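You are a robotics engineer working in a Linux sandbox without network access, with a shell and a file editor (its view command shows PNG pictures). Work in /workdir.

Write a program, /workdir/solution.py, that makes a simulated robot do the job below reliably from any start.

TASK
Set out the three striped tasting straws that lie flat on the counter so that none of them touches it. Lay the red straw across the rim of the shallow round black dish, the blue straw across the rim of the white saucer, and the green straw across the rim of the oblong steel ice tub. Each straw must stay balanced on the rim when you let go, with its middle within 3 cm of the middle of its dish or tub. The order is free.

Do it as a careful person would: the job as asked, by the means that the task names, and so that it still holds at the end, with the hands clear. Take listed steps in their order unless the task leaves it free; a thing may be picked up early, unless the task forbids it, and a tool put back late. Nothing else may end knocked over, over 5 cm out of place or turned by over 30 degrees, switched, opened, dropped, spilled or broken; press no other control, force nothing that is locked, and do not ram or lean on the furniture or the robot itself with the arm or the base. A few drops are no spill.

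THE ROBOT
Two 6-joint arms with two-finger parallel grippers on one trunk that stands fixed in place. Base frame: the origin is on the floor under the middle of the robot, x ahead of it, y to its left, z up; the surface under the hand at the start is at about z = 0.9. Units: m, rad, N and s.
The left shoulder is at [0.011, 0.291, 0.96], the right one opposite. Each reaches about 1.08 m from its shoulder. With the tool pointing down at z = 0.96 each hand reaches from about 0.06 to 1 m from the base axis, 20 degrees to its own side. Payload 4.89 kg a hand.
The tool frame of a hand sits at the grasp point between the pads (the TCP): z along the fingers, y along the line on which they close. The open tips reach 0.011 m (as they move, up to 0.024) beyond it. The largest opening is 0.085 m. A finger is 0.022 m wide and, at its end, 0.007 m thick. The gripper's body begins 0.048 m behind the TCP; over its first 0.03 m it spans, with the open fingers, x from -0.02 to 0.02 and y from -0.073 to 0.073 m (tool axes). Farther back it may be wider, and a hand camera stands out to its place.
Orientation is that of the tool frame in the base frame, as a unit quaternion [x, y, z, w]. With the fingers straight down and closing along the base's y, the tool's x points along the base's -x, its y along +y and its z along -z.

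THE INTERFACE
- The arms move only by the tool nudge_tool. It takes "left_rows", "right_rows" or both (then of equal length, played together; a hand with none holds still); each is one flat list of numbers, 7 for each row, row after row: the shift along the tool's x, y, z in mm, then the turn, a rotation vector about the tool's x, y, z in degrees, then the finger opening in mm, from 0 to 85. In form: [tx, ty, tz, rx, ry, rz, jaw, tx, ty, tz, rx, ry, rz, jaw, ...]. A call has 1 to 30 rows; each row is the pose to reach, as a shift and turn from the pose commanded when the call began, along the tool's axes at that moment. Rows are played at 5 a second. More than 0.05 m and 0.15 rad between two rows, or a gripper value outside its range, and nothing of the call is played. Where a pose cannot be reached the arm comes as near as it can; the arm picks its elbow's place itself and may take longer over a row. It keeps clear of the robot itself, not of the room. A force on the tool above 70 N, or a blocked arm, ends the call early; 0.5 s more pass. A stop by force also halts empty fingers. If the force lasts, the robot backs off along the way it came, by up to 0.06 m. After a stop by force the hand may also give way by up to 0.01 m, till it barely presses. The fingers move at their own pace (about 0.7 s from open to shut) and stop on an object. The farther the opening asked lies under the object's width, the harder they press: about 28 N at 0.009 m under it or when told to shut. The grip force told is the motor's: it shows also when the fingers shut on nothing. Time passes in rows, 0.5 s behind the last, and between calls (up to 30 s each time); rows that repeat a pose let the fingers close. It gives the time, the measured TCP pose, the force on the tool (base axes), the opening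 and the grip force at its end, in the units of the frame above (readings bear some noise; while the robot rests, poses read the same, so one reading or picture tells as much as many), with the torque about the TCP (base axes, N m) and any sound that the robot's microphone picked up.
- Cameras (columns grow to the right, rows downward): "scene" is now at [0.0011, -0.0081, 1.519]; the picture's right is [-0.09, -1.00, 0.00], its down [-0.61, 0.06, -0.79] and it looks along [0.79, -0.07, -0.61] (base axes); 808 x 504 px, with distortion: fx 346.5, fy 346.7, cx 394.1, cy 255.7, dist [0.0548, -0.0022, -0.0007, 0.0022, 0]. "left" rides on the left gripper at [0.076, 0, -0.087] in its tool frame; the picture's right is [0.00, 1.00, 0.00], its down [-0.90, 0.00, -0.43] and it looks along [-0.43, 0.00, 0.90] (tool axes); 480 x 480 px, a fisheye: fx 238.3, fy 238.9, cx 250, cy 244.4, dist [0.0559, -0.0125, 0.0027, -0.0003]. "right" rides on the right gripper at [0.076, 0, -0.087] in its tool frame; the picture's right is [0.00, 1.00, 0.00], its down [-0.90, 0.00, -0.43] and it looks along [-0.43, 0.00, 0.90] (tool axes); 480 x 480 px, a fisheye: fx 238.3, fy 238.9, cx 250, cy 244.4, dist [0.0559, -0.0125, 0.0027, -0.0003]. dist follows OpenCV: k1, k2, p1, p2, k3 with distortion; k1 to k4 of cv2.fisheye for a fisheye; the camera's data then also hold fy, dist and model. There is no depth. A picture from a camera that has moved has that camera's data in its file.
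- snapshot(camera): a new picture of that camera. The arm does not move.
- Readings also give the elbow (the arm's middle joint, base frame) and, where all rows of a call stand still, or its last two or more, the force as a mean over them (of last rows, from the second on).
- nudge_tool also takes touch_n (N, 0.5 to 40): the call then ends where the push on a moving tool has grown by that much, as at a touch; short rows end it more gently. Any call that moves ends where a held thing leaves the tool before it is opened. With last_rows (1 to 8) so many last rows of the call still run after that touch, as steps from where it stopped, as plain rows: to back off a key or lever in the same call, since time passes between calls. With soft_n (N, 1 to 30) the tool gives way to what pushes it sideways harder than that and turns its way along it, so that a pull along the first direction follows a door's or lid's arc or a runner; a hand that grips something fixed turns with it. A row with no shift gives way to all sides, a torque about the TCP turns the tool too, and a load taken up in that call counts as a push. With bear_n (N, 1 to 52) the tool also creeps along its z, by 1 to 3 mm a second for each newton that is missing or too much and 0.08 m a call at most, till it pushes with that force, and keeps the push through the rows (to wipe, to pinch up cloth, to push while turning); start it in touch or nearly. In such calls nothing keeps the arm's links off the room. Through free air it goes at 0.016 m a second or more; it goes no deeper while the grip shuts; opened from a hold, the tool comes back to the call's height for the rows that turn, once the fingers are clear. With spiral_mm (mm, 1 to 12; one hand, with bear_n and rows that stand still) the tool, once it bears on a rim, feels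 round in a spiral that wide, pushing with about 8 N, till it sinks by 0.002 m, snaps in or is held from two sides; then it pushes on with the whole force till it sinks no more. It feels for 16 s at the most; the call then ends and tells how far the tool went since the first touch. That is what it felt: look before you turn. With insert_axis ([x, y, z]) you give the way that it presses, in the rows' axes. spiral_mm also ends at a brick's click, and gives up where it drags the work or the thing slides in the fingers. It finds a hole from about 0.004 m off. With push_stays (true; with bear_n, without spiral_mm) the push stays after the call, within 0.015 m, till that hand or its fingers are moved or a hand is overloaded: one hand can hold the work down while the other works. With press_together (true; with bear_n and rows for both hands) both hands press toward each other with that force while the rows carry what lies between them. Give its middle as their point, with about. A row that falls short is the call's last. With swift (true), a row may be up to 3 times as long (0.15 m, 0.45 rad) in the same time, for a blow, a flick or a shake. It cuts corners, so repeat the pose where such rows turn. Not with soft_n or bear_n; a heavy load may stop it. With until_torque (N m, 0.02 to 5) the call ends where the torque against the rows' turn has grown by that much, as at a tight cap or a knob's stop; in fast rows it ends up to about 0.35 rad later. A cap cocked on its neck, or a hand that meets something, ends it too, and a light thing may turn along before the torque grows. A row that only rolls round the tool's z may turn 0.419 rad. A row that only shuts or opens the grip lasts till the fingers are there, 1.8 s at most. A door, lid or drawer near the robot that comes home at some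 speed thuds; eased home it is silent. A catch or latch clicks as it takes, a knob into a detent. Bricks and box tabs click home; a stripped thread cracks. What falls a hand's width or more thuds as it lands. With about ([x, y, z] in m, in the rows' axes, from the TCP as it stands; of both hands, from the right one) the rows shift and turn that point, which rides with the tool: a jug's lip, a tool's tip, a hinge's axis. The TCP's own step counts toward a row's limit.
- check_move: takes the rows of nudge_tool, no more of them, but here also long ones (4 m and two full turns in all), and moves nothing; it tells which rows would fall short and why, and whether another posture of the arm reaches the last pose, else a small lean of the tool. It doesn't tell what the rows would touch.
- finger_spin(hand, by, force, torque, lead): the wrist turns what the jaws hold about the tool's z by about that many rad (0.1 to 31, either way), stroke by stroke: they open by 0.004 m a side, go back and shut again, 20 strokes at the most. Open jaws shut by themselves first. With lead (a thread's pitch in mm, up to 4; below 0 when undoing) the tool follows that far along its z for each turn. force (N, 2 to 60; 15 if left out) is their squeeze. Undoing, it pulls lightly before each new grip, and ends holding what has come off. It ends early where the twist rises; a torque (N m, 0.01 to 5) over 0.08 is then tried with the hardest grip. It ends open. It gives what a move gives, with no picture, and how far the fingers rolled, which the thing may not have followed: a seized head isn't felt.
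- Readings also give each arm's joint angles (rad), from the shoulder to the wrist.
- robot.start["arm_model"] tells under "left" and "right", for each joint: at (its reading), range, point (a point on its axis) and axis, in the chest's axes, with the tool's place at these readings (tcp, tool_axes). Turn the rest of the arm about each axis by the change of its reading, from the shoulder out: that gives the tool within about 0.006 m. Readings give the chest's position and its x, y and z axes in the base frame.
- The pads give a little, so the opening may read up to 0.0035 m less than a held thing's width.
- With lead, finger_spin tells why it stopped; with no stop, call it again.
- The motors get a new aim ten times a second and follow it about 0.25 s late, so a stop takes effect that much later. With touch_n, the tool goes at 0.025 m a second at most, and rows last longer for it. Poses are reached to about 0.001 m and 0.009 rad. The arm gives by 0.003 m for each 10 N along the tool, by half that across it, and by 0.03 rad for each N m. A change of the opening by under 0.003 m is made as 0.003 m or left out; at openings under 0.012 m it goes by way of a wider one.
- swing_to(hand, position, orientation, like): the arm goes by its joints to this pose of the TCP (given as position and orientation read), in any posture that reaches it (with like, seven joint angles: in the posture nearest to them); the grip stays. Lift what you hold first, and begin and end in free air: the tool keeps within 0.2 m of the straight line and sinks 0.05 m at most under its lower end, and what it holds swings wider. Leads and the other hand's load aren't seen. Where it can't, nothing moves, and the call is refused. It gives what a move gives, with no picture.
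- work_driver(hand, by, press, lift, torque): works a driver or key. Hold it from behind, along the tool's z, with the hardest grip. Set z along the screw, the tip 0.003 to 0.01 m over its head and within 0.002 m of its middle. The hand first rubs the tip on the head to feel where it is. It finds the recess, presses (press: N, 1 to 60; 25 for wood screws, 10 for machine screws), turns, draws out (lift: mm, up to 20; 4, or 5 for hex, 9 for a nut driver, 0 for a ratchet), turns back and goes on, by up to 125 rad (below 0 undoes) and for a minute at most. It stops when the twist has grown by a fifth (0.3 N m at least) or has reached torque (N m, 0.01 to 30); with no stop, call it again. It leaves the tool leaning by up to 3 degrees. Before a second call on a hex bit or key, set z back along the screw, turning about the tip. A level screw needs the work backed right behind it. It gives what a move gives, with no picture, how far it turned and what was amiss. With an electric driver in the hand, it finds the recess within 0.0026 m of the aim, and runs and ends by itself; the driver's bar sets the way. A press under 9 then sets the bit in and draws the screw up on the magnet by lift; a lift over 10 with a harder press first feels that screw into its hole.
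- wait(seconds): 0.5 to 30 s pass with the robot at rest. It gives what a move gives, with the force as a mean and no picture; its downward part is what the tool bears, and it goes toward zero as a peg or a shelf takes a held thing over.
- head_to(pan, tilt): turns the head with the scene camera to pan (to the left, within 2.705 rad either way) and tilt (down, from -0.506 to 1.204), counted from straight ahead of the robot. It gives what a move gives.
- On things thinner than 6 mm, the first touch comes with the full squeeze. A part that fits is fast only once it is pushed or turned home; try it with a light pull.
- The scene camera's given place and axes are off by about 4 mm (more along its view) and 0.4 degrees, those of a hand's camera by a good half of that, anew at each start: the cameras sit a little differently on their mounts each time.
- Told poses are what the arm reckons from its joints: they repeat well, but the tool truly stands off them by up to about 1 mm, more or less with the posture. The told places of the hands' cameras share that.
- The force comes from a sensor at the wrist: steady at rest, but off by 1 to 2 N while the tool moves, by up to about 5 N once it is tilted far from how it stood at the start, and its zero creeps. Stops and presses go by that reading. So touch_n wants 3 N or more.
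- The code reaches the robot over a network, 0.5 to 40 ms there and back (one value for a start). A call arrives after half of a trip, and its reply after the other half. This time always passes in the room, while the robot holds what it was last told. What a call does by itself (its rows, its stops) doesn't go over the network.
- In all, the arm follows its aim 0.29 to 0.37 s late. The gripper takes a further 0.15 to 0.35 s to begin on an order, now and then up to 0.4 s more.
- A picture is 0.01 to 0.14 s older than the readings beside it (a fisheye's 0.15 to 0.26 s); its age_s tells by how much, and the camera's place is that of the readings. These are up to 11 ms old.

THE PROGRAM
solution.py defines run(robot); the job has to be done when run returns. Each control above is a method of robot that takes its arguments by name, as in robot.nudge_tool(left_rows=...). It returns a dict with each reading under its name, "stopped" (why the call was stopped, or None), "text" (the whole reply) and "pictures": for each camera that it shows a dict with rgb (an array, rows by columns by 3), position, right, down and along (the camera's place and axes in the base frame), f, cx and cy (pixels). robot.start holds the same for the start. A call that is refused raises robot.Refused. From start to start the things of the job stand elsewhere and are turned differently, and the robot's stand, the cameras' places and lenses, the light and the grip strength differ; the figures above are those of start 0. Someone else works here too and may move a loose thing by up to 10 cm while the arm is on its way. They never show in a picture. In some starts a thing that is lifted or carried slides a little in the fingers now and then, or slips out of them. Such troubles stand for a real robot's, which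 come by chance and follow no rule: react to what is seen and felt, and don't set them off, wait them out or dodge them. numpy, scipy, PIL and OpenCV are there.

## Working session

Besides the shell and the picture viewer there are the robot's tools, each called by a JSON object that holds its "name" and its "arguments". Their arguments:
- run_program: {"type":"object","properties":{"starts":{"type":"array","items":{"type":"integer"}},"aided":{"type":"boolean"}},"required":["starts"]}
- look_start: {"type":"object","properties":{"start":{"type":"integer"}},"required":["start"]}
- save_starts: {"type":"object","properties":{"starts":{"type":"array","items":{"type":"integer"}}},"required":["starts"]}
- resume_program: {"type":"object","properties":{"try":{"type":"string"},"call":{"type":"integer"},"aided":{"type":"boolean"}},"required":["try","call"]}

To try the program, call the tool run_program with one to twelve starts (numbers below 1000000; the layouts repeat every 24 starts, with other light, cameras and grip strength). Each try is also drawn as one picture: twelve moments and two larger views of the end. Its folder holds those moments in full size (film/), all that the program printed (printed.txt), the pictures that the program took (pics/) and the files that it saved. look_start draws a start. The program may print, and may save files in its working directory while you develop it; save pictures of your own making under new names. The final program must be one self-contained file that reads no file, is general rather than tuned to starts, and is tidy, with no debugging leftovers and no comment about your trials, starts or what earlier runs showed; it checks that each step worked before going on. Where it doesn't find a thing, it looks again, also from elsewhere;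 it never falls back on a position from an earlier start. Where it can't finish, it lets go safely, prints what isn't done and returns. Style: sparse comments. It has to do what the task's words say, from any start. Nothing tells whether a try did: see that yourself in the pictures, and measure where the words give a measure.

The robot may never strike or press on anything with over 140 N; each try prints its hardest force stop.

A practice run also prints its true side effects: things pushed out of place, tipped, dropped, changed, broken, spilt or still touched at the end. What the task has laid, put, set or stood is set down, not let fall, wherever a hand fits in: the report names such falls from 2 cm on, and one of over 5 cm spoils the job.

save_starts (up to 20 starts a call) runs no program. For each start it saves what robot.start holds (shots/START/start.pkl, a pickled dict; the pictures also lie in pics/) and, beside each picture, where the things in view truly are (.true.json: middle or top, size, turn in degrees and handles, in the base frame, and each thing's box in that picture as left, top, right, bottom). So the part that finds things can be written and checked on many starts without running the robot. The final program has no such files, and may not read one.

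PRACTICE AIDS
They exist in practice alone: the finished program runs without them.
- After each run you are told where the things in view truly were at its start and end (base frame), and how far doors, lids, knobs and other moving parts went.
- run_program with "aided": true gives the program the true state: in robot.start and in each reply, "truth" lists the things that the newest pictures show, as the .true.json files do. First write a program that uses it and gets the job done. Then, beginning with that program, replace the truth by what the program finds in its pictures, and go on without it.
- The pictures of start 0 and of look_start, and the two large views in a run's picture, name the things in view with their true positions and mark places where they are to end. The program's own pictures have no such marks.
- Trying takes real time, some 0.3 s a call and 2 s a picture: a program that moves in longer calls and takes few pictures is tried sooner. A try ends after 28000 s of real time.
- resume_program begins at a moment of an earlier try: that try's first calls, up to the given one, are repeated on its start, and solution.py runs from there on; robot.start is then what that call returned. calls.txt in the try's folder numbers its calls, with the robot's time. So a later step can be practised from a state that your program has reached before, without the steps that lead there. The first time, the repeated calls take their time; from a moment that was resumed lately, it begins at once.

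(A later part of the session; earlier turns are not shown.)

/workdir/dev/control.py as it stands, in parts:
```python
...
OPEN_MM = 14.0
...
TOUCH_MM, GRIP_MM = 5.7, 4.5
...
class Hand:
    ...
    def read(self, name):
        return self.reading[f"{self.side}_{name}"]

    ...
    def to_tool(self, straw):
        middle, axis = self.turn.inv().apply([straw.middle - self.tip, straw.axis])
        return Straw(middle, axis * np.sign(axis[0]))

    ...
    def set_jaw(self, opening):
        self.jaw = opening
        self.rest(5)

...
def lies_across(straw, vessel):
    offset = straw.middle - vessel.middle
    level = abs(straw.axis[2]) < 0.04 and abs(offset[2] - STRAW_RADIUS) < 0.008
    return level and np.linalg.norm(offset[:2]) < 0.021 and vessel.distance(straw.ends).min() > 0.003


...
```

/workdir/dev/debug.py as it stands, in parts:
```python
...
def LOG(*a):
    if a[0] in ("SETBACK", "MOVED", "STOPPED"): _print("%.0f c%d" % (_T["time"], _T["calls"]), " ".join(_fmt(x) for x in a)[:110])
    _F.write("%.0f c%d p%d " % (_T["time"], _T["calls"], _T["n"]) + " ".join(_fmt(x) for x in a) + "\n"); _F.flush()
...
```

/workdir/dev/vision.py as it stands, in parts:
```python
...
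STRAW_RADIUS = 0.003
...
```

```bash
cd /workdir && ls dev && cat dev/control.py && cat dev/build.sh dev/g.sh
```

```text
__pycache__
build.sh
c1.py
c2.py
c3.py
c4.py
c5.py
c6.py
c7.py
c8.py
cam.py
cand.pkl
control.py
control_old.py
data.py
debug.py
e1.py
e2.py
exp1.py
g.sh
h.png
lay.py
m0.png
m1.png
m2.png
m3.png
m4.png
mont.py
mont2.py
o.png
o.py
sol.py
t.png
t1.py
t2.py
t3.py
t4.py
t5.py
tile.py
vision.py
vision_old.py


def finger_offset(view):
    """Where, along the tool's y, the middle between the fingers appears."""
    position, turn = view.tool
    step = 0.0002
    z, y = np.meshgrid(np.arange(0.002, 0.022, 0.001), np.arange(-150, 151) * step, indexing="ij")
    rgb, _ = view.sample(position + np.dstack([np.full_like(y, 0.011), y, z]) @ turn.as_matrix().T)
    slope = np.gradient(blur(np.minimum(rgb.mean(axis=2), 0.7), 1.5), axis=1)
    reach, shifts = np.arange(25, 110), np.arange(-30, 31)
    mirror = [-np.sum(slope[:, 150 + s + reach] * slope[:, 150 + s - reach]) for s in shifts]
    return shifts[np.argmax(mirror)] * step


# ---------------------------------------------------------------- moving

FINGER_TIP = 0.0245
# Heights over the grip point, and how thick a finger with its linkage is there.
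FINGER_PROFILE = ((0.003, 0.023, 0.047), (0.0075, 0.015, 0.048))
CAMERA_OUT = 0.076
OPEN_MM = 14.0
# A light touch centres the straw; the grip then stays gentle, as shut fingers would crush the paper.
TOUCH_MM, GRIP_MM = 5.7, 4.5
USUAL_YAW = -np.pi / 2
MID_YAW = np.radians(-110)
CARRY_Z = COUNTER_Z + 0.068
MOST_TRIES = 8


class Setback(Exception):
    """A step did not work."""


def orientation(yaw, pitch=0.0, lean=0.0):
    """Fingers down, the tool's x along yaw and rising by pitch, leaning about that axis."""
    return Rotation.from_euler("ZYX", [yaw, -pitch, np.pi + lean])


def wrist_yaw(yaw):
    """Of the two headings of a line, the one that suits the right wrist."""
    return (yaw - MID_YAW + np.pi / 2) % np.pi + MID_YAW - np.pi / 2


class Hand:
    """One arm, steered by the point between its fingertips."""

    def __init__(self, robot, side):
        self.robot, self.side, self.reading = robot, side, robot.start
        self.jaw = min(85.0, 1000 * self.read("grip_width"))
        self.offsets = []
        self.eye_shift = np.zeros(3)

    def read(self, name):
        return self.reading[f"{self.side}_{name}"]

    @property
    def position(self):
        return np.array(self.read("position"))

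    @property
    def turn(self):
        return Rotation.from_quat(self.read("orientation"))

    @property
    def tip(self):
        return self.position + self.turn.apply([0, 0, FINGER_TIP])

    @property
    def push(self):
        return self.read("contact_force")[2]

    @property
    def holding(self):
        return self.jaw < OPEN_MM and self.read("grasp_force") > 1.0

    def to_tool(self, straw):
        middle, axis = self.turn.inv().apply([straw.middle - self.tip, straw.axis])
        return Straw(middle, axis * np.sign(axis[0]))

    def from_tool(self, straw):
        return Straw(self.tip + self.turn.apply(straw.middle), self.turn.apply(straw.axis))

    def row(self, tip, turn):
        back = self.turn.inv()
        shift = back.apply(tip - turn.apply([0, 0, FINGER_TIP]) - self.position)
        return np.concatenate([1000 * shift, (back * turn).as_rotvec(degrees=True)])

    def play(self, rows, **options):
        flat = [float(value) for row in rows for value in (*row, self.jaw)]
        self.reading = self.robot.nudge_tool(**{f"{self.side}_rows": flat}, **options)
        return self.reading["stopped"]

    def rest(self, rows=3):
        self.play(np.zeros((rows, 6)))

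    def set_jaw(self, opening):
        self.jaw = opening
        self.rest(5)

    def grip(self):
        for opening in (TOUCH_MM, OPEN_MM, GRIP_MM):
            self.set_jaw(opening)
            LOG("gripped", opening, self.push, self.read("grip_width"), self.read("grasp_force"))
        if not self.holding or self.read("grip_width") > 0.008:
            self.set_jaw(OPEN_MM)
        return self.holding

    def shift(self, offset, step, settle=0, **options):
        """A short straight move; tells whether it was stopped."""
        count = int(np.clip(np.ceil(np.linalg.norm(offset) / step), 1, 30 - settle))
        shares = np.minimum(np.arange(1, count + settle + 1) / count, 1)
        return self.play(np.outer(shares, self.row(self.tip + offset, self.turn)), **options)

    def move(self, tip, turn, step=0.03, tolerance=0.004):
        if (self.turn.inv() * turn).magnitude() > 2.4:
            self.move((self.tip + tip) / 2, orientation(MID_YAW), step, 0.05)
        held = self.holding
        for _ in range(4):
            row = self.row(tip, turn)
            count = int(max(np.linalg.norm(row[:3]) / (1000 * step), np.linalg.norm(row[3:]) / 7)) + 1
            stopped = self.play(np.outer(np.minimum(np.arange(1, count + 3) / count, 1)[:30], row))
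            if held and not self.holding:
                raise Setback("the straw slipped out of the fingers")
            miss = np.linalg.norm(self.tip - tip) + 0.1 * (self.turn.inv() * turn).magnitude()
            if stopped or miss < tolerance:
                break
        if miss > tolerance + 0.003:
            raise Setback(f"the {self.side} hand did not get there ({stopped or 'out of reach'})")

    def reaches(self, tip, turn):
        outward = unit(at_height(tip - self.robot.start["arm_model"][self.side]["point"][0], 0))
        row = [float(value) for value in (*self.row(tip + 0.015 * outward, turn), self.jaw)]
        return "fall short" not in self.robot.check_move(**{f"{self.side}_rows": row})["text"]

    def least_lean(self, tip, yaw, pitch=0.0):
        """The smallest lean with which the hand reaches a point, or None."""
        outward = tip - self.robot.start["arm_model"][self.side]["point"][0]
        for lean in np.radians([0, 7, 14, 21, 28]) * np.sign(outward @ heading(yaw + np.pi / 2)):
            if self.reaches(tip, orientation(yaw, pitch, lean)):
                return lean
        return None

    def rise(self, z):
        if self.tip[2] < z - 0.005:
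            self.shift((z - self.tip[2]) * UP, 0.015)

    def look(self):
        picture = self.robot.snapshot(camera=self.side)["pictures"][self.side]
        tool = (self.position, self.turn)
        if self.jaw == OPEN_MM:
            self.offsets.append(finger_offset(View(picture, tool)))
            self.eye_shift[1] = -np.median(self.offsets)
        return View(picture, tool, self.eye_shift)


# ---------------------------------------------------------------- the job

def finger_room(spot, yaw, other):
    """The gap between the open gripper at a spot and another straw or a rim."""
    height = other.middle[2] - spot[2]
    half_width = OPEN_MM / 2000 + np.interp(height, *FINGER_PROFILE)
    u, v = np.meshgrid(np.linspace(-0.014, 0.014, 5), np.linspace(-half_width, half_width, 21))
    gap = np.abs(other.distance(spot + np.outer(u, heading(yaw)) + np.outer(v, heading(yaw + np.pi / 2)))).min()
    return max(gap, -height)


def roomiest_grip(straw, others):
    """The point nearest to a straw's middle at which the open fingers have room."""
    options = []
    for u in np.linspace(-0.08, 0.08, 33):
        for v in np.linspace(-0.003, 0.003, 13):
            spot = straw.middle + u * straw.axis + v * heading(straw.yaw + np.pi / 2)
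            room = min([OPEN_MM / 2000 - abs(v)] + [finger_room(spot, straw.yaw, other) for other in others])
            options.append((min(room, 0.005) + 0.2 * room - 0.02 * abs(u), spot))
    return max(options, key=lambda option: option[0])[1]


def lies_across(straw, vessel):
    offset = straw.middle - vessel.middle
    level = abs(straw.axis[2]) < 0.04 and abs(offset[2] - STRAW_RADIUS) < 0.008
    return level and np.linalg.norm(offset[:2]) < 0.021 and vessel.distance(straw.ends).min() > 0.003


class Job:
    def __init__(self, robot):
        self.robot = robot
        self.hand = Hand(robot, "right")
        self.straws, self.vessels = {}, {}
        self.sachets = np.empty((0, 3))
        self.held = None
        self.tries = dict.fromkeys(TARGETS, 0)
        self.tried_yaws = {colour: [] for colour in TARGETS}

    def prepare(self):
        Hand(self.robot, "left").move(np.array([0.36, 0.68, COUNTER_Z + 0.28]), orientation(np.pi), 0.045, 0.05)
        self.hand.reading = self.robot.head_to(pan=-0.04, tilt=0.75)
        self.hand.set_jaw(OPEN_MM)

    def stand_back(self):
        self.hand.rise(COUNTER_Z + 0.09)
        self.hand.move(np.array([0.42, -0.45, COUNTER_Z + 0.22]), orientation(USUAL_YAW), 0.045, 0.05)

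    def overview(self):
        self.stand_back()
        view = View(self.robot.snapshot(camera="scene")["pictures"]["scene"])
        for colour, kind in TARGETS.items():
            spotted = spot_straws(view, colour, at_height(WORK_CENTRE, COUNTER_Z + STRAW_RADIUS), WORK_HALF)
            self.straws[colour] = next((straw for straw in spotted if straw.score > 0.024), None)
            self.vessels[kind] = find_vessel(view, kind, WORK_CENTRE, WORK_HALF, 0.42)
        self.sachets = spot_sachets(view)
        LOG("overview", self.straws, self.vessels)

    def look_from(self, spot, height, yaw=USUAL_YAW):
        """A picture with the hand's camera over a spot, or as near to that as the arm gets."""
        tip, turn = at_height(spot, COUNTER_Z + height) - CAMERA_OUT * heading(yaw), orientation(yaw)
        inward = unit(at_height(self.robot.start["arm_model"]["right"]["point"][0] - tip, 0))
        for _ in range(12):
            if self.hand.reaches(tip, turn):
                break
            tip = tip + 0.03 * inward
        self.hand.rise(COUNTER_Z + 0.11)
        self.hand.move(tip, turn, 0.04, 0.02)
        return self.hand.look()

    def vantage_points(self, hint):
        spots = [WORK_CENTRE + (x, y) for x in (-0.12, 0.12) for y in (-0.25, 0, 0.25)]
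        if hint is None:
            return spots
        return [hint.middle[:2]] + sorted(spots, key=lambda spot: np.linalg.norm(spot - hint.middle[:2]))

    def sightings(self, last, find):
        """Where a thing may be: as last seen, then as seen from one vantage point after another."""
        yield last
        for spot in self.vantage_points(last):
            LOG("search", spot)
            yield find(self.look_from(spot, 0.18), at_height(spot, COUNTER_Z + 0.015))

    def locate_vessel(self, kind):
        """The vessel, once a picture from right above it bears out an earlier one."""
        for vessel in self.sightings(self.vessels[kind], lambda view, spot: find_vessel(view, kind, spot, (0.18, 0.18))):
            for _ in range(3):
                if not vessel:
                    break
                view = self.look_from(vessel.middle, 0.14)
                expected, vessel = vessel, find_vessel(view, kind, vessel.middle, (0.13, 0.13))
                LOG("vessel", kind, vessel)
                if vessel and vessel.matches(expected, 0.022):
                    self.vessels[kind] = vessel
                    return vessel
        self.vessels[kind] = None
        raise Setback(f"the {kind} is not to be seen")

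    def locate_straw(self, colour):
        """The straw, measured from right above it, and that picture."""
        for straw in self.sightings(self.straws[colour], lambda view, spot: find_straw(view, colour, spot, (0.28, 0.28))):
            for needed in (WHOLE, WHOLE, 0.6):
                if not straw:
                    break
                view = self.look_from(straw.middle, straw.ends[:, 2].max() - COUNTER_Z + 0.115, wrist_yaw(straw.yaw))
                expected, straw = straw, find_straw(view, colour, straw.middle, (0.22, 0.22))
                LOG("locate", colour, straw)
                if straw and straw.score > needed and straw.matches(expected, 0.05):
                    self.straws[colour] = straw
                    return straw, view
        self.straws[colour] = None
        raise Setback(f"the {colour} straw is not to be seen")

    def pick(self, colour, straw, view):
        hand = self.hand
        others = [find_straw(view, other, straw.middle, (0.2, 0.2)) for other in TARGETS if other != colour]
        others = [thing for thing in (*others, *self.vessels.values()) if thing]
        level = abs(straw.axis[2]) < 0.02
        flat = level and straw.middle[2] < COUNTER_Z + 0.012
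        if level and not flat:
            others = [thing for thing in others if isinstance(thing, Straw) or thing.middle[2] > straw.middle[2] + 0.005]
        yaw = wrist_yaw(straw.yaw)
        pitch = 0.0 if flat else np.arctan(straw.axis[2] / (straw.axis @ heading(yaw)))
        spot = roomiest_grip(straw, others)
        lean = hand.least_lean(spot + 0.03 * UP, yaw, pitch)
        if lean is None:
            raise Setback(f"the {colour} straw is out of reach")
        hand.move(at_height(spot, max(spot[2] + 0.03, COUNTER_Z + 0.065)), orientation(yaw, pitch, lean))
        hand.move(spot + 0.02 * UP, orientation(yaw, pitch, lean), 0.015)

        near = measure_straw(hand.look(), colour, straw)
        LOG("hover", colour, near, flat, hand.eye_shift)
        if not near or straw.distance(near.middle) > 0.008 or abs(near.axis @ straw.axis) < 0.995:
            raise Setback(f"the {colour} straw has moved")
        if near.score < WHOLE:
            near.middle += ((straw.middle - near.middle) @ near.axis) * near.axis
        if not near.matches(straw, 0.02):
            raise Setback(f"the {colour} straw has moved")
        yaw += np.arctan(np.tan(near.yaw - yaw))
        spot = roomiest_grip(near, others)
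        depth = COUNTER_Z + STRAW_RADIUS if flat else spot[2]
        LOG("grip", spot - near.middle)
        hand.move(at_height(spot, depth + 0.007), orientation(yaw, pitch, lean), 0.01, 0.0012)

        touched = hand.shift(-(0.013 if flat else 0.012) * UP, 0.0008, touch_n=3)
        LOG("touch", bool(touched), hand.tip, hand.push, spot)
        if touched and hand.tip[2] > depth + (0 if flat else 0.002):
            raise Setback(f"the fingers did not get round the {colour} straw")
        if touched:
            if flat:
                hand.eye_shift[2] += spot[2] - STRAW_RADIUS - hand.tip[2]
            hand.shift((0.0001 + 0.0003 * max(hand.push, 0)) * UP, 0.002)
        if not hand.grip():
            raise Setback(f"the grip on the {colour} straw failed")
        self.held = hand.to_tool(near)
        hand.shift(0.012 * UP, 0.003, settle=2)

    def check_hold(self, colour):
        """Measures anew how the straw sits in the fingers; gives the picture."""
        hand = self.hand
        if not hand.holding:
            raise Setback("the straw slipped out of the fingers")
        view = hand.look()
        straw = measure_straw(view, colour, hand.from_tool(Straw(self.held.middle * (1, 0, 1), np.array([1.0, 0, 0]))))
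        if not straw:
            raise Setback(f"the {colour} straw does not show in the fingers")
        self.held = hand.to_tool(straw)
        LOG("held", straw, self.held.middle * 1000, self.held.axis, hand.read("grip_width"), hand.read("grasp_force"))
        return view

    def choose_lay(self, colour, vessel):
        """Yaw and lean for laying: both ends well over the rim, clear of other things, and along the counter."""
        others = [thing for name, thing in {**self.straws, **self.vessels}.items() if thing and name not in (colour, vessel.kind)]
        others = [thing for thing in others if thing.middle[2] > vessel.middle[2] - 0.012]

        def cost(yaw):
            straw = Straw(vessel.middle, heading(yaw))
            overhang = vessel.distance(straw.ends).min()
            room = cdist(self.sachets[:, :2], straw.ends[:, :2]).min(initial=1) - 0.03
            room = min([0.025, room] + [other.distance(straw.points).min() for other in others])
            tried = sum(abs(np.sin(yaw - old)) < 0.3 for old in self.tried_yaws[colour])
            return abs(yaw - USUAL_YAW) + 10 * (overhang < 0.021) - 25 * min(overhang, 0.04) - 60 * room + 0.5 * tried

        for yaw in sorted(wrist_yaw(np.radians(np.arange(0, 180, 5))), key=cost)[:12]:
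            lean = self.hand.least_lean(vessel.middle + 0.05 * UP, yaw)
            if lean is not None:
                return yaw, lean
        raise Setback(f"the {vessel.kind} is out of reach")

    def carry(self, colour):
        """Brings the held straw over its vessel; gives the orientation in which to lay it."""
        hand, kind = self.hand, TARGETS[colour]
        hand.rise(CARRY_Z)
        for _ in range(4):
            vessel = self.vessels[kind] or self.locate_vessel(kind)
            yaw, lean = self.choose_lay(colour, vessel)
            turn = orientation(yaw, 0, lean)
            hand.move(at_height(vessel.middle - turn.apply(self.held.middle), hand.tip[2]), turn, 0.02)
            seen = find_vessel(self.check_hold(colour), kind, vessel.middle, (0.06, 0.06), 0.53)
            LOG("over", kind, seen, np.degrees([yaw, lean]))
            if seen and seen.matches(vessel, 0.011):
                self.tried_yaws[colour].append(yaw)
                return turn
            self.locate_vessel(kind)
        raise Setback(f"the {kind} is not where it was seen")

    def set_down(self, colour, place, level):
        """Lowers the held straw's middle onto a place until the support is felt, and lets go."""
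        hand = self.hand
        for _ in range(4):
            held = self.held
            turn = level * Rotation.from_rotvec([0, np.arcsin(held.axis[2]), 0])
            goal = place + STRAW_RADIUS * UP - turn.apply(held.middle)
            hand.move(at_height(goal, max(hand.tip[2], goal[2] + 0.015)), turn, 0.01)
            hand.move(goal + 0.004 * UP, turn, 0.006)
            self.check_hold(colour)
            if self.held.matches(held, 0.004):
                break
            hand.shift(0.015 * UP, 0.006)
        else:
            raise Setback(f"the {colour} straw keeps shifting in the fingers")
        free = hand.push
        for _ in range(10):
            hand.shift(-0.001 * UP, 0.002, settle=3)
            if not hand.holding:
                raise Setback("the straw slipped out of the fingers")
            if hand.push - free > 1.3:
                break
        else:
            raise Setback(f"nothing was felt under the {colour} straw")
        LOG("rim", hand.tip[2] - goal[2], hand.push - free)
        self.straws[colour] = hand.from_tool(self.held)
        hand.set_jaw(OPEN_MM)
        hand.shift(turn.apply([0, 0, -0.012]), 0.002)

    def put_back(self, colour):
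        """Returns the held straw to where it was picked up."""
        hand, origin = self.hand, self.straws[colour]
        turn = orientation(wrist_yaw(origin.yaw))
        goal = origin.middle - turn.apply(self.held.middle)
        with suppress(Setback):
            hand.rise(CARRY_Z)
            hand.move(at_height(goal, hand.tip[2]), turn, 0.02)
        hand.shift((goal[2] + 0.002 - hand.tip[2]) * UP, 0.003, touch_n=3)
        hand.set_jaw(OPEN_MM)

    def set_out(self, colour):
        """Works on a straw until it is seen to lie across its vessel; else gives what went wrong."""
        hand, kind = self.hand, TARGETS[colour]
        trouble = "it does not stay there"
        while self.tries[colour] <= MOST_TRIES:
            try:
                if not hand.holding:
                    vessel = self.locate_vessel(kind)
                    straw, view = self.locate_straw(colour)
                    if lies_across(straw, vessel):
                        LOG("DONE", colour)
                        return None
                    if self.tries[colour] == MOST_TRIES:
                        break
                    self.pick(colour, straw, view)
                level = self.carry(colour)
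                self.set_down(colour, self.vessels[kind].middle, level)
            except (Setback, self.robot.Refused) as setback:
                LOG("SETBACK", setback)
                trouble = str(setback)
                hand.rest()
                if hand.jaw < OPEN_MM and not hand.holding:
                    self.straws[colour] = Straw(at_height(hand.tip, COUNTER_Z + 0.015), hand.turn.apply([1, 0, 0]))
                    hand.set_jaw(OPEN_MM)
            self.tries[colour] += 1
        if hand.holding:
            self.put_back(colour)
        return trouble

    def run(self):
        self.prepare()
        self.overview()
        order = sorted(TARGETS, key=lambda colour: -vessel.middle[0] if (vessel := self.vessels[TARGETS[colour]]) else 0)
        # The last round only looks, so that it sees all three straws as they are left.
        before = None
        while before != self.tries:
            before = dict(self.tries)
            troubles = {colour: self.set_out(colour) for colour in order}
        self.stand_back()
        for colour, trouble in troubles.items():
            if trouble:
                print(f"Not done: the {colour} straw is not across the {TARGETS[colour]} ({trouble}).")
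            else:
                print(f"The {colour} straw lies across the {TARGETS[colour]}.")


def run(robot):
    Job(robot).run()
#!/bin/bash
cd /workdir
if [ "$1" = final ]; then cat dev/vision.py dev/control.py | grep -v '^ *LOG(' > solution.py
else cat dev/vision.py dev/control.py dev/debug.py > solution.py; fi
cat dev/vision.py dev/control.py | grep -v '^ *LOG(' > dev/sol.py
python3 -m py_compile solution.py dev/sol.py
for d in /workdir/runs/$1_*; do echo ${d##*start} $(grep gripped $d/log.txt | grep -v 'gripped 14' | awk '{printf "%.1f/%.0f%s",$7*1000,$8,($5>5?">":" ")}') rim $(grep ' rim ' $d/log.txt | awk '{printf "%.1f/%.1f ",$5*1000,$6}'); done
```

```bash
cd /workdir && cat dev/vision.py
```

```text
"""Lays the red, blue and green straws across the black dish, the white saucer and the ice tub."""
from contextlib import suppress
from dataclasses import dataclass

import cv2
import numpy as np
from numpy.lib.stride_tricks import sliding_window_view
from scipy import ndimage, signal
from scipy.spatial.distance import cdist
from scipy.spatial.transform import Rotation

COUNTER_Z = 0.9
STRAW_LENGTH = 0.197
STRAW_RADIUS = 0.003
STRIPE_COUNT = 22
STRIPE_PITCH = STRAW_LENGTH / STRIPE_COUNT
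WHOLE = 0.93
CHANNELS = ("red", "green", "blue")
TARGETS = {"red": "dish", "blue": "saucer", "green": "tub"}
RIM_HEIGHT = {"dish": 0.026, "saucer": 0.020, "tub": 0.050}
# Half length, half width and corner radius of each rim.
RIM_SHAPE = {"dish": (0.073, 0.073, 0.073), "saucer": (0.074, 0.074, 0.074), "tub": (0.074, 0.044, 0.012)}
WORK_CENTRE = np.array([0.68, -0.03])
WORK_HALF = (0.40, 0.56)
UP = np.array([0.0, 0.0, 1.0])


def heading(yaw):
    return np.array([np.cos(yaw), np.sin(yaw), 0.0])


def unit(v):
    return v / np.linalg.norm(v)


def at_height(point, z):
    return np.array([point[0], point[1], z])


@dataclass
class Straw:
    middle: np.ndarray
    axis: np.ndarray
    score: float = 0.0

    @property
    def points(self):
        return self.middle + np.outer(np.linspace(-0.5, 0.5, 21), self.axis) * STRAW_LENGTH

    @property
    def ends(self):
        return self.points[[0, -1]]

    @property
    def yaw(self):
        return np.arctan2(self.axis[1], self.axis[0])

    def distance(self, points):
        """Level distance of points from the straw's axis."""
        offset = points - self.middle
        beyond = np.abs(offset @ heading(self.yaw)) - np.linalg.norm(self.axis[:2]) * STRAW_LENGTH / 2
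        return np.hypot(np.maximum(beyond, 0), offset @ heading(self.yaw + np.pi / 2))

    def matches(self, other, tolerance):
        return all(np.linalg.norm(self.ends - end, axis=1).min() < tolerance for end in other.ends)


@dataclass
class Vessel:
    kind: str
    middle: np.ndarray
    yaw: float
    score: float = 0.0

    def distance(self, points):
        """Level distance of points from the rim, negative inside it."""
        length, width, corner = RIM_SHAPE[self.kind]
        offset = points - self.middle
        u = np.abs(offset @ heading(self.yaw)) - length + corner
        v = np.abs(offset @ heading(self.yaw + np.pi / 2)) - width + corner
        return np.hypot(np.maximum(u, 0), np.maximum(v, 0)) + np.minimum(np.maximum(u, v), 0) - corner

    def matches(self, other, tolerance):
        return np.linalg.norm(self.middle - other.middle) < tolerance and abs(np.sin(self.yaw - other.yaw)) < 0.13


# ---------------------------------------------------------------- seeing

def grid(centre, half, step, yaw=0.0):
    """Points of a level plane; the first index runs along yaw, the second to its left."""
    u, v = (np.arange(-round(h / step), round(h / step) + 1) * step for h in half)
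    return centre + u[:, None, None] * heading(yaw) + v[None, :, None] * heading(yaw + np.pi / 2)


def blur(image, sigma):
    return cv2.GaussianBlur(image, (0, 0), sigma)


def correlate(image, kernel):
    return cv2.filter2D(image.astype(np.float32), -1, kernel.astype(np.float32), borderType=cv2.BORDER_CONSTANT)


class View:
    """A picture that is read at points in space, in colours relative to the counter's."""

    def __init__(self, picture, tool=None, eye_shift=(0, 0, 0)):
        self.picture, self.tool = picture, tool
        self.axes = np.array([picture[name] for name in ("right", "down", "along")], float)
        self.eye = np.array(picture["position"], float)
        self.rgb = np.asarray(picture["rgb"], np.float32)
        if tool:
            self.eye += tool[1].apply(eye_shift)
            patch = grid(at_height(self.eye, COUNTER_Z), (0.2, 0.2), 0.005)
        else:
            patch = grid(at_height(WORK_CENTRE, COUNTER_Z), (0.2, 0.3), 0.005)
        colours, seen = self.sample(patch)
        colours = colours[seen]
        tint = (np.ptp(colours, axis=1) + 20) / (colours.max(axis=1) + 1)
        self.rgb = self.rgb / np.maximum(np.median(colours[tint <= np.median(tint)], axis=0), 1)

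    def pixels(self, points):
        x, y, z = np.moveaxis((points - self.eye) @ self.axes.T, -1, 0)
        k = self.picture["dist"]
        radius = np.hypot(x, y) + 1e-9
        angle = np.arctan2(radius, z)
        if self.picture["model"] == "fisheye":
            scale = angle * np.polyval([k[3], k[2], k[1], k[0], 1], angle ** 2) / radius
            u, v = x * scale, y * scale
        else:
            x, y = x / np.maximum(z, 0.05), y / np.maximum(z, 0.05)
            r2 = x * x + y * y
            scale = np.polyval([k[4], k[1], k[0], 1], r2)
            u = x * scale + 2 * k[2] * x * y + k[3] * (r2 + 2 * x * x)
            v = y * scale + 2 * k[3] * x * y + k[2] * (r2 + 2 * y * y)
        column = self.picture["cx"] + self.picture["f"] * u
        row = self.picture["cy"] + self.picture["fy"] * v
        return column.astype(np.float32), row.astype(np.float32), angle

    def behind_gripper(self, points):
        position, turn = self.tool
        eye = turn.inv().apply(self.eye - position)
        ray = (points - self.eye) @ turn.as_matrix()
        crossing = eye + ray * ((0.015 - eye[0]) / np.minimum(ray[..., :1], -1e-6))
        outline = np.interp(np.abs(crossing[..., 1]), [0.019, 0.027, 0.04, 0.08], [0.028, -0.006, -0.008, -0.05])
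        return crossing[..., 2] < outline

    def sample(self, points):
        column, row, angle = self.pixels(points)
        height, width = self.rgb.shape[:2]
        seen = (column > 1) & (column < width - 2) & (row > 1) & (row < height - 2) & (angle < 1.05)
        if self.tool:
            seen &= ~self.behind_gripper(points)
        return cv2.remap(self.rgb, column, row, cv2.INTER_LINEAR, borderMode=cv2.BORDER_REPLICATE), seen


def colourfulness(rgb, colour):
    """How far each pixel leans toward a straw's colour; wood counts as neutral."""
    r, g, b = np.moveaxis(rgb / (rgb.mean(axis=-1, keepdims=True) + 0.25), -1, 0)
    lead = {"red": r - g - np.abs(g - b) / 2, "green": g - (r + b) / 2, "blue": b - np.maximum(r, g)}[colour]
    wood = (r - g > 0.1) & (g - b > 0.07 + 0.2 * (r - g))
    return np.maximum(lead, -0.04) * ~ndimage.binary_dilation(wood)


def spot_straws(view, colour, centre, half, step=0.002):
    """The clearest thin, striped, straw-long lines of a colour on a level plane, best first."""
    points = grid(centre, half, step)
    rgb, seen = view.sample(points)
    grey = rgb.mean(axis=2)
    layers = np.dstack([colourfulness(blur(rgb, 1.3), colour) * seen, grey / (blur(grey, 2) + 0.15)])
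    size = int(np.hypot(*grey.shape))
    pivot = (grey.shape[1] // 2, grey.shape[0] // 2)
    flank, stretch = round(0.012 / step), (1, round(2 * STRIPE_PITCH / step))
    found = []
    for degrees in range(0, 180, 2):
        warp = cv2.getRotationMatrix2D(pivot, -degrees, 1)
        warp[:, 2] += np.subtract(size // 2, pivot)
        tone, shade = cv2.split(cv2.warpAffine(layers, warp, (size, size)))
        tone, stripes = cv2.blur(tone, stretch), cv2.blur(np.abs(shade - np.roll(shade, 2, 0)), stretch)
        beside = np.maximum(np.roll(tone, flank, 1), np.roll(tone, -flank, 1))
        evidence = np.minimum(tone - beside - 2 * np.clip(beside - 0.06, 0, 0.1), 0.4 * stripes - 0.015)
        line = cv2.blur(np.clip(evidence, -0.05, 0.05) + 0.05 * evidence, (1, round(0.19 / step)))
        _, score, _, peak = cv2.minMaxLoc(line)
        column, row = cv2.invertAffineTransform(warp) @ (*peak, 1)
        found.append(Straw(points[0, 0] + (row * step, column * step, 0), heading(np.radians(degrees)), score))
    distinct = []
    for straw in sorted(found, key=lambda s: -s.score):
        if straw.score > 0.008 and all(s.distance(straw.middle) > 0.02 or abs(s.axis @ straw.axis) < 0.94 for s in distinct):
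            distinct.append(straw)
    return distinct[:4]


def stripe_peaks(view, colour, guess, step=0.0004):
    """Centres a level line on the stripes near a guess; gives it and the stripes' places and strengths."""
    middle, yaw = guess.middle, guess.yaw
    period = (1, round(STRIPE_PITCH / step) | 1)
    for reach in (0.009, 0.006, 0.006):
        points = grid(middle, (0.19, reach), step, yaw)
        along, side = (points[:, 0] - middle) @ heading(yaw), (points[0] - middle) @ heading(yaw + np.pi / 2)
        tone = colourfulness(blur(view.sample(points)[0], 1.5), colour)
        swing = np.minimum(cv2.blur(np.abs(tone - cv2.blur(tone, period)), period), np.maximum(cv2.blur(tone, period), 0))
        weight = np.maximum(swing - 0.4 * swing.max(axis=1, keepdims=True), 0) + 1e-9
        centres, trust = weight @ side / weight.sum(axis=1), np.minimum(swing.max(axis=1), 0.08) + 1e-6
        fit = np.zeros(2)
        for scale in (0.004, 0.002, 0.001, 0.001):
            fit = np.polyfit(along, centres, 1, w=trust / (1 + ((centres - np.polyval(fit, along)) / scale) ** 2 + (along / 0.11) ** 8))
        middle, yaw = middle + fit[1] * heading(yaw + np.pi / 2), yaw + np.arctan(fit[0])
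    strip = view.sample(grid(middle, (0.19, 0.0016), step, yaw))[0]
    profile = ndimage.gaussian_filter1d(colourfulness(blur(strip, 1.5), colour).mean(axis=1), 2)
    peaks, info = signal.find_peaks(profile, height=0.03, prominence=0.015, wlen=2 * period[1])
    return middle, heading(yaw), along[peaks], info["prominences"]


def fit_spacing(numbers, places):
    """Perspective law place = (a * number + b) / (c * number + 1) of evenly spaced marks."""
    return np.linalg.lstsq(np.column_stack([numbers, np.ones(len(numbers)), -numbers * places]), places, rcond=None)[0]


def number_stripes(places, strengths):
    """Grows an evenly spaced chain from the clearest five peaks; gives its numbers and places."""
    if len(places) < 8:
        return np.empty(0), np.empty(0)
    gaps = sliding_window_view(np.diff(places), 4)
    even = (gaps.max(axis=1) < 1.3 * gaps.min(axis=1)) & (np.abs(np.log(gaps.mean(axis=1) / STRIPE_PITCH)) < 0.6)
    seed = np.argmax(even * sliding_window_view(strengths, 5).min(axis=1))
    if not even[seed]:
        return np.empty(0), np.empty(0)
    chain = {n: seed + n for n in range(5)}
    for way in (1, -1):
        last = number = 4 if way > 0 else 0
        while abs(number - last) < 6:
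            number += way
            numbers, known = np.array(list(chain)), places[list(chain.values())]
            a, b, c = fit_spacing(numbers, known)
            expected, before = ((a * n + b) / max(c * n + 1, 0.1) for n in (number, number - way))
            peak = np.argmin(np.abs(places - expected))
            if abs(places[peak] - expected) < 0.22 * abs(expected - before) and peak not in chain.values():
                chain[number], last = peak, number
    numbers, peaks = np.array(sorted(chain.items())).T
    windows = [(numbers >= n) & (numbers < n + STRIPE_COUNT) for n in numbers]
    kept = max(windows, key=lambda window: strengths[peaks[window]].sum())
    kept &= np.isin(numbers + 1, numbers) | np.isin(numbers - 1, numbers)
    return numbers[kept], places[peaks[kept]]


def measure_straw(view, colour, guess):
    """The straw in space from the perspective of its stripes; its score is the share of it that shows."""
    middle, along, places, strengths = stripe_peaks(view, colour, guess)
    numbers, places = number_stripes(places, strengths)
    if len(numbers) < 7:
        return None
    stripe, paper = np.median(view.sample(middle + np.stack([places[1:], (places[1:] + places[:-1]) / 2])[..., None] * along)[0], axis=1)
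    if stripe.sum() > 0.85 * paper.sum() or CHANNELS[np.argmax(stripe / (paper + 0.01))] != colour:
        return None
    sight = middle - view.eye
    down = sight - (sight @ along) * along
    slopes = (places + sight @ along) / np.linalg.norm(down)
    good = np.ones(len(numbers), bool)
    for _ in range(3):
        a, b, c = fit_spacing(numbers[good], slopes[good])
        misfit = np.abs(a * numbers + b - slopes * (c * numbers + 1)) / np.hypot(a, c)
        good = misfit < max(3 * np.median(misfit), 0.04)
    if np.median(misfit) > 0.06:
        return None
    depth, number = STRIPE_PITCH / np.hypot(a, c), (numbers[0] + numbers[-1]) / 2
    surface = view.eye + depth * ((a * number + b) * along + (c * number + 1) * unit(down))
    centre, axis = surface + STRAW_RADIUS * unit(a * unit(down) - c * along), unit(a * along + c * unit(down))
    return complete_straw(view, Straw(centre, axis, (numbers[-1] - numbers[0] + 1) / STRIPE_COUNT), guess)


def complete_straw(view, part, guess):
    """Adds the missing length at the end that runs out of sight, else as the guess has it."""
    if part.score > WHOLE:
        return part
    slack = (1 - part.score) * STRAW_LENGTH / 2
    beyond = np.outer([-1, 1], part.axis) * (STRAW_LENGTH / 2 - slack + 2 * STRIPE_PITCH)
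    behind, ahead = view.sample(part.middle + beyond[None])[1][0]
    if behind == ahead:
        shift = np.clip((guess.middle - part.middle) @ part.axis, -slack, slack)
    else:
        shift = slack if behind else -slack
    return Straw(part.middle + shift * part.axis, part.axis, part.score)


def find_straw(view, colour, centre, half):
    measured = (measure_straw(view, colour, guess) for guess in spot_straws(view, colour, centre, half))
    return next((straw for straw in measured if straw and -0.015 < straw.middle[2] - COUNTER_Z < 0.1), None)


def spot_sachets(view):
    """Points on the sachets in the sugar caddy, which stands higher than any rim."""
    points = grid(at_height(WORK_CENTRE, COUNTER_Z + 0.075), WORK_HALF, 0.005)
    rgb, seen = view.sample(points)
    return points[ndimage.binary_opening(seen & (colourfulness(rgb, "red") > 0.4), np.ones((3, 3)))]


def looks_like(kind, rgb, rough):
    """Whether the pixels inside an outline have a vessel's shade and texture."""
    grey = rgb.mean(axis=1)
    dark, bright = np.mean(grey < 0.4), np.mean(grey > 1.25)
    vivid = np.mean(np.ptp(rgb, axis=1) > 0.15 + 0.3 * grey)
    if kind == "dish":
        return dark > 0.6 and vivid < 0.15
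    if kind == "saucer":
        return dark < 0.15 and vivid < 0.15
    return dark < 0.47 and bright < 0.25 and vivid < 0.08 and np.median(grey) < 1 and rough.mean() > 0.7


def find_vessel(view, kind, centre, half, least=0.57, step=0.002):
    """Matches the rim's outline to the edges on the plane of the rim."""
    margin = 0.096
    points = grid(at_height(centre, COUNTER_Z + RIM_HEIGHT[kind]), np.add(half, margin), step / 2)
    rgb, seen = view.sample(points)
    gu, gv = np.gradient(np.log(blur(rgb.mean(axis=2), 1.0) + 0.15))
    energy, grain = blur(gu * gu + gv * gv, 1.5), 0.012 ** 2
    edges = [(blur(part, 1.5) / (energy + grain) * seen)[::2, ::2] for part in (gu * gu - gv * gv, 2 * gu * gv)]
    points, rgb, seen, rough = (layer[::2, ::2] for layer in (points, blur(rgb, 1.5), seen, energy > grain))

    stencil = grid(np.zeros(3), (margin, margin), step)
    yaws = np.radians(np.arange(0, 180, 3)) if kind == "tub" else [0.0]
    matches = []
    for yaw in yaws:
        distance = Vessel(kind, np.zeros(3), yaw).distance(stencil)
        nu, nv = np.gradient(distance, step)
        # Weighted so that short sides count as much as long ones.
        outline = np.exp(-0.5 * (distance / 0.0015) ** 2) * (nu * stencil[..., 0] + nv * stencil[..., 1])
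        outline /= outline.sum()
        match = correlate(edges[0], outline * (nu * nu - nv * nv)) + correlate(edges[1], outline * 2 * nu * nv)
        matches.append(match / np.maximum(correlate(seen, outline), 0.7))
    score = np.max(matches, axis=0) * np.all(np.abs(points[..., :2] - centre[:2]) <= half, axis=2)
    peaks = zip(*np.nonzero((score > least) & (score == ndimage.maximum_filter(score, 11))))
    for peak in sorted(peaks, key=lambda p: -score[p]):
        vessel = Vessel(kind, points[peak], yaws[np.argmax([match[peak] for match in matches])], score[peak])
        inside = seen & (vessel.distance(points) < -0.004)
        if looks_like(kind, rgb[inside], rough[inside]):
            return vessel
    return None
```

```bash
cd /workdir && cat dev/debug.py dev/exp1.py dev/e1.py dev/e2.py
```

```text
import pickle as _pickle
np.set_printoptions(precision=4, suppress=True, linewidth=200)
_T = {"truth": [], "time": 0, "n": 0, "calls": 0, "last": {}}
_F = open("log.txt", "w")
_NAMES = {"dish": "rimming dish", "saucer": "saucer", "tub": "ice tub"}
def _err(p, name):
    c = [np.array(t["centre"]) for t in _T["truth"] if t["name"] == name]
    if not c: return ""
    e = min((p - q for q in c), key=np.linalg.norm) * 1000
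    return " e(%.0f %.0f%s)" % (e[0], e[1], " %.0f" % e[2] if "straw" in name else "")
def _fmt(x):
    if isinstance(x, Straw):
        return "S[%.3f %.3f %.4f y%.1f p%.1f s%.2f%s]" % (*x.middle, np.degrees(x.yaw), np.degrees(np.arcsin(x.axis[2])), x.score, _err(x.middle, "paper straw"))
    if isinstance(x, Vessel):
        return "V[%.3f %.3f y%.0f s%.2f%s]" % (*x.middle[:2], np.degrees(x.yaw), x.score, _err(x.middle, _NAMES[x.kind]))
    if isinstance(x, dict): return " ".join(f"{k}:{_fmt(v)}" for k, v in x.items())
    if isinstance(x, (list, tuple)): return "(" + " ".join(_fmt(v) for v in x) + ")"
    if isinstance(x, (float, np.floating)): return "%.4f" % x
    return str(x)
def LOG(*a):
    if a[0] in ("SETBACK", "MOVED", "STOPPED"): _print("%.0f c%d" % (_T["time"], _T["calls"]), " ".join(_fmt(x) for x in a)[:110])
    _F.write("%.0f c%d p%d " % (_T["time"], _T["calls"], _T["n"]) + " ".join(_fmt(x) for x in a) + "\n"); _F.flush()
_print = print
def print(*a):
    LOG("PRINT", *a)
    if "Not" in str(a): _print(*a)
class _Spy:
    def __init__(s, r): s.r = r; s.start = r.start; s.Refused = r.Refused; s.last = r.start; s.see(r.start)
    def see(s, out):
        if not out.get("truth"): return
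        _T["truth"] = out["truth"]
        for t in out["truth"]:
            if t["name"] in _NAMES.values():
                o = _T["last"].get(t["name"])
                if o is not None and np.linalg.norm(np.subtract(o["centre"], t["centre"])) > 0.0025: LOG("MOVED", t["name"], o["centre"], o["yaw"], t["centre"], t["yaw"], s.last["right_position"])
                _T["last"][t["name"]] = t
    def __getattr__(s, name):
        def call(**kw):
            out = getattr(s.r, name)(**kw)
            _T["calls"] += 1
            if "time" in out: s.last = out; _T["time"] = out["time"]
            if out.get("stopped") and "touch_n" not in kw: LOG("STOPPED", out["stopped"], out.get("right_position"))
            for line in out["text"].split("\n"):
                if "sound" in line or "heard" in line: LOG("SOUND", line)
            s.see(out)
            if name == "snapshot":
                _T["n"] += 1
                p = dict(out["pictures"][kw["camera"]]); p["rgb"] = cv2.imencode(".png", np.asarray(p["rgb"], np.uint8))[1]
                _pickle.dump(dict(cam=kw["camera"], pic=p, truth=out.get("truth"), read={k: v for k, v in s.last.items() if k.startswith("right")}), open("s%03d.pkl" % _T["n"], "wb"))
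                if s.last["right_grip_width"] < 0.008 and out.get("truth"):
                    R = Rotation.from_quat(s.last["right_orientation"]); P = np.array(s.last["right_position"])
                    c = [t for t in out["truth"] if t["name"] == "paper straw"]
                    if c:
                        t = min(c, key=lambda t: np.linalg.norm(t["centre"] - P))
                        LOG("INHAND", np.round(R.inv().apply(t["centre"] - P) * 1000, 1), t.get("foot_top_z"), t.get("yaw"), t.get("tilt"))
            return out
        return call
_run = run
def run(robot):
    _run(_Spy(robot))

def run(robot):
    job=Job(robot); job.prepare(); h=job.hand
    def rd(): return '%.0f'%(h.read('grip_width')*10000)+('/%.0f'%h.read('grasp_force') if h.read('grasp_force')>.5 else '')
    def go(j,n=1):
        h.jaw=j; h.rest(n); return rd()
    def fast(j,s):
        t=h.reading['time']; h.jaw=j; h.play([[2*s,0,0,0,0,0]]); o=[rd()]; ts=[h.reading['time']-t]
        for _ in range(2):
            h.reading=robot.head_to(pan=-0.04,tilt=0.75); o.append(rd()); ts.append(h.reading['time']-t)
        return '>'.join(o),ts
    print('first',rd())
    for a,b,n in ((14,4.5,14),(24,14.5,8),(40,30.5,8),(20,4.5,10),(40,4.5,10),(12,4.5,10),(14,9,8)):
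        if a!=14 or b!=4.5: go(a)
        print(a,b,*[go(b)+'('+go(a)+')' for _ in range(n)])
    o=[]
    for i in range(14):
        r,ts=fast(4.5,(-1)**i); o.append(r); go(14)
    print(*o,np.round(ts,2))
import json,sys,glob
for f in sorted(glob.glob(f'runs/{sys.argv[1]}_*/exp.json')):
    D=json.load(open(f)); print(f)
    for k in range(3):
        o='';last=None
        for r in D:
            if r[0]!=k: continue
            if r[1]!=last: o+=f'|{r[1]}: '; last=r[1]
            a,b=r[4],r[5]
            o+=f'{a[0]*10:.0f}/{a[1]:.0f}'+(f'>{b[0]*10:.0f}/{b[1]:.0f}' if abs(a[1]-b[1])>1.5 else '')+' '
        print(' ',o)
import json,sys,glob,itertools
for f in sorted(glob.glob(f'runs/{sys.argv[1]}_*/exp.json')):
    D=json.load(open(f)); print(f)
    for k in range(3):
        o=''
        for j,G in itertools.groupby([r for r in D if r[0]==k],lambda r:r[1]):
            o+=f' |{j}: '
            for r in G:
                a=r[4]
                o+='.' if 3<a[1]<10 and a[0]>5 else f' {a[0]*10:.0f}/{a[1]:.0f} '
        print(' ',o)
```

```bash
cd /workdir && python3 - <<'E'
s=open('dev/control.py').read()
s=s.replace('''TOUCH_MM, GRIP_MM = 5.7, 4.5''','''TOUCH_MM, GRIP_MM = 5.5, 4.5''')
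s=s.replace('''        for opening in (TOUCH_MM, OPEN_MM, GRIP_MM):
            self.set_jaw(opening)
            LOG("gripped", opening, self.push, self.read("grip_width"), self.read("grasp_force"))
''','''        touches = 0
        for _ in range(10):
            self.set_jaw(TOUCH_MM)
            LOG("gripped", TOUCH_MM, self.push, self.read("grip_width"), self.read("grasp_force"))
            touches += self.holding or self.read("grip_width") < 2 * STRAW_RADIUS + 0.00015
            self.set_jaw(OPEN_MM)
            if touches == 2:
                break
        self.set_jaw(GRIP_MM)
        LOG("gripped", GRIP_MM, self.push, self.read("grip_width"), self.read("grasp_force"))
''')
s=s.replace('''        self.held = None
        self.tries''','''        self.held = None
        self.lowered = set()
        self.tries''')
s=s.replace('''        self.held = hand.to_tool(near)
''','''        self.held = hand.to_tool(near)
        self.lowered.discard(colour)
''')
s=s.replace('''        free = hand.push
''','''        self.lowered.add(colour)
        free = hand.push
''')
s=s.replace('''                    if lies_across(straw, vessel):''','''                    if colour in self.lowered and lies_across(straw, vessel):''')
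open('dev/control.py','w').write(s)
E
dev/build.sh
```

```text
(no output)
```

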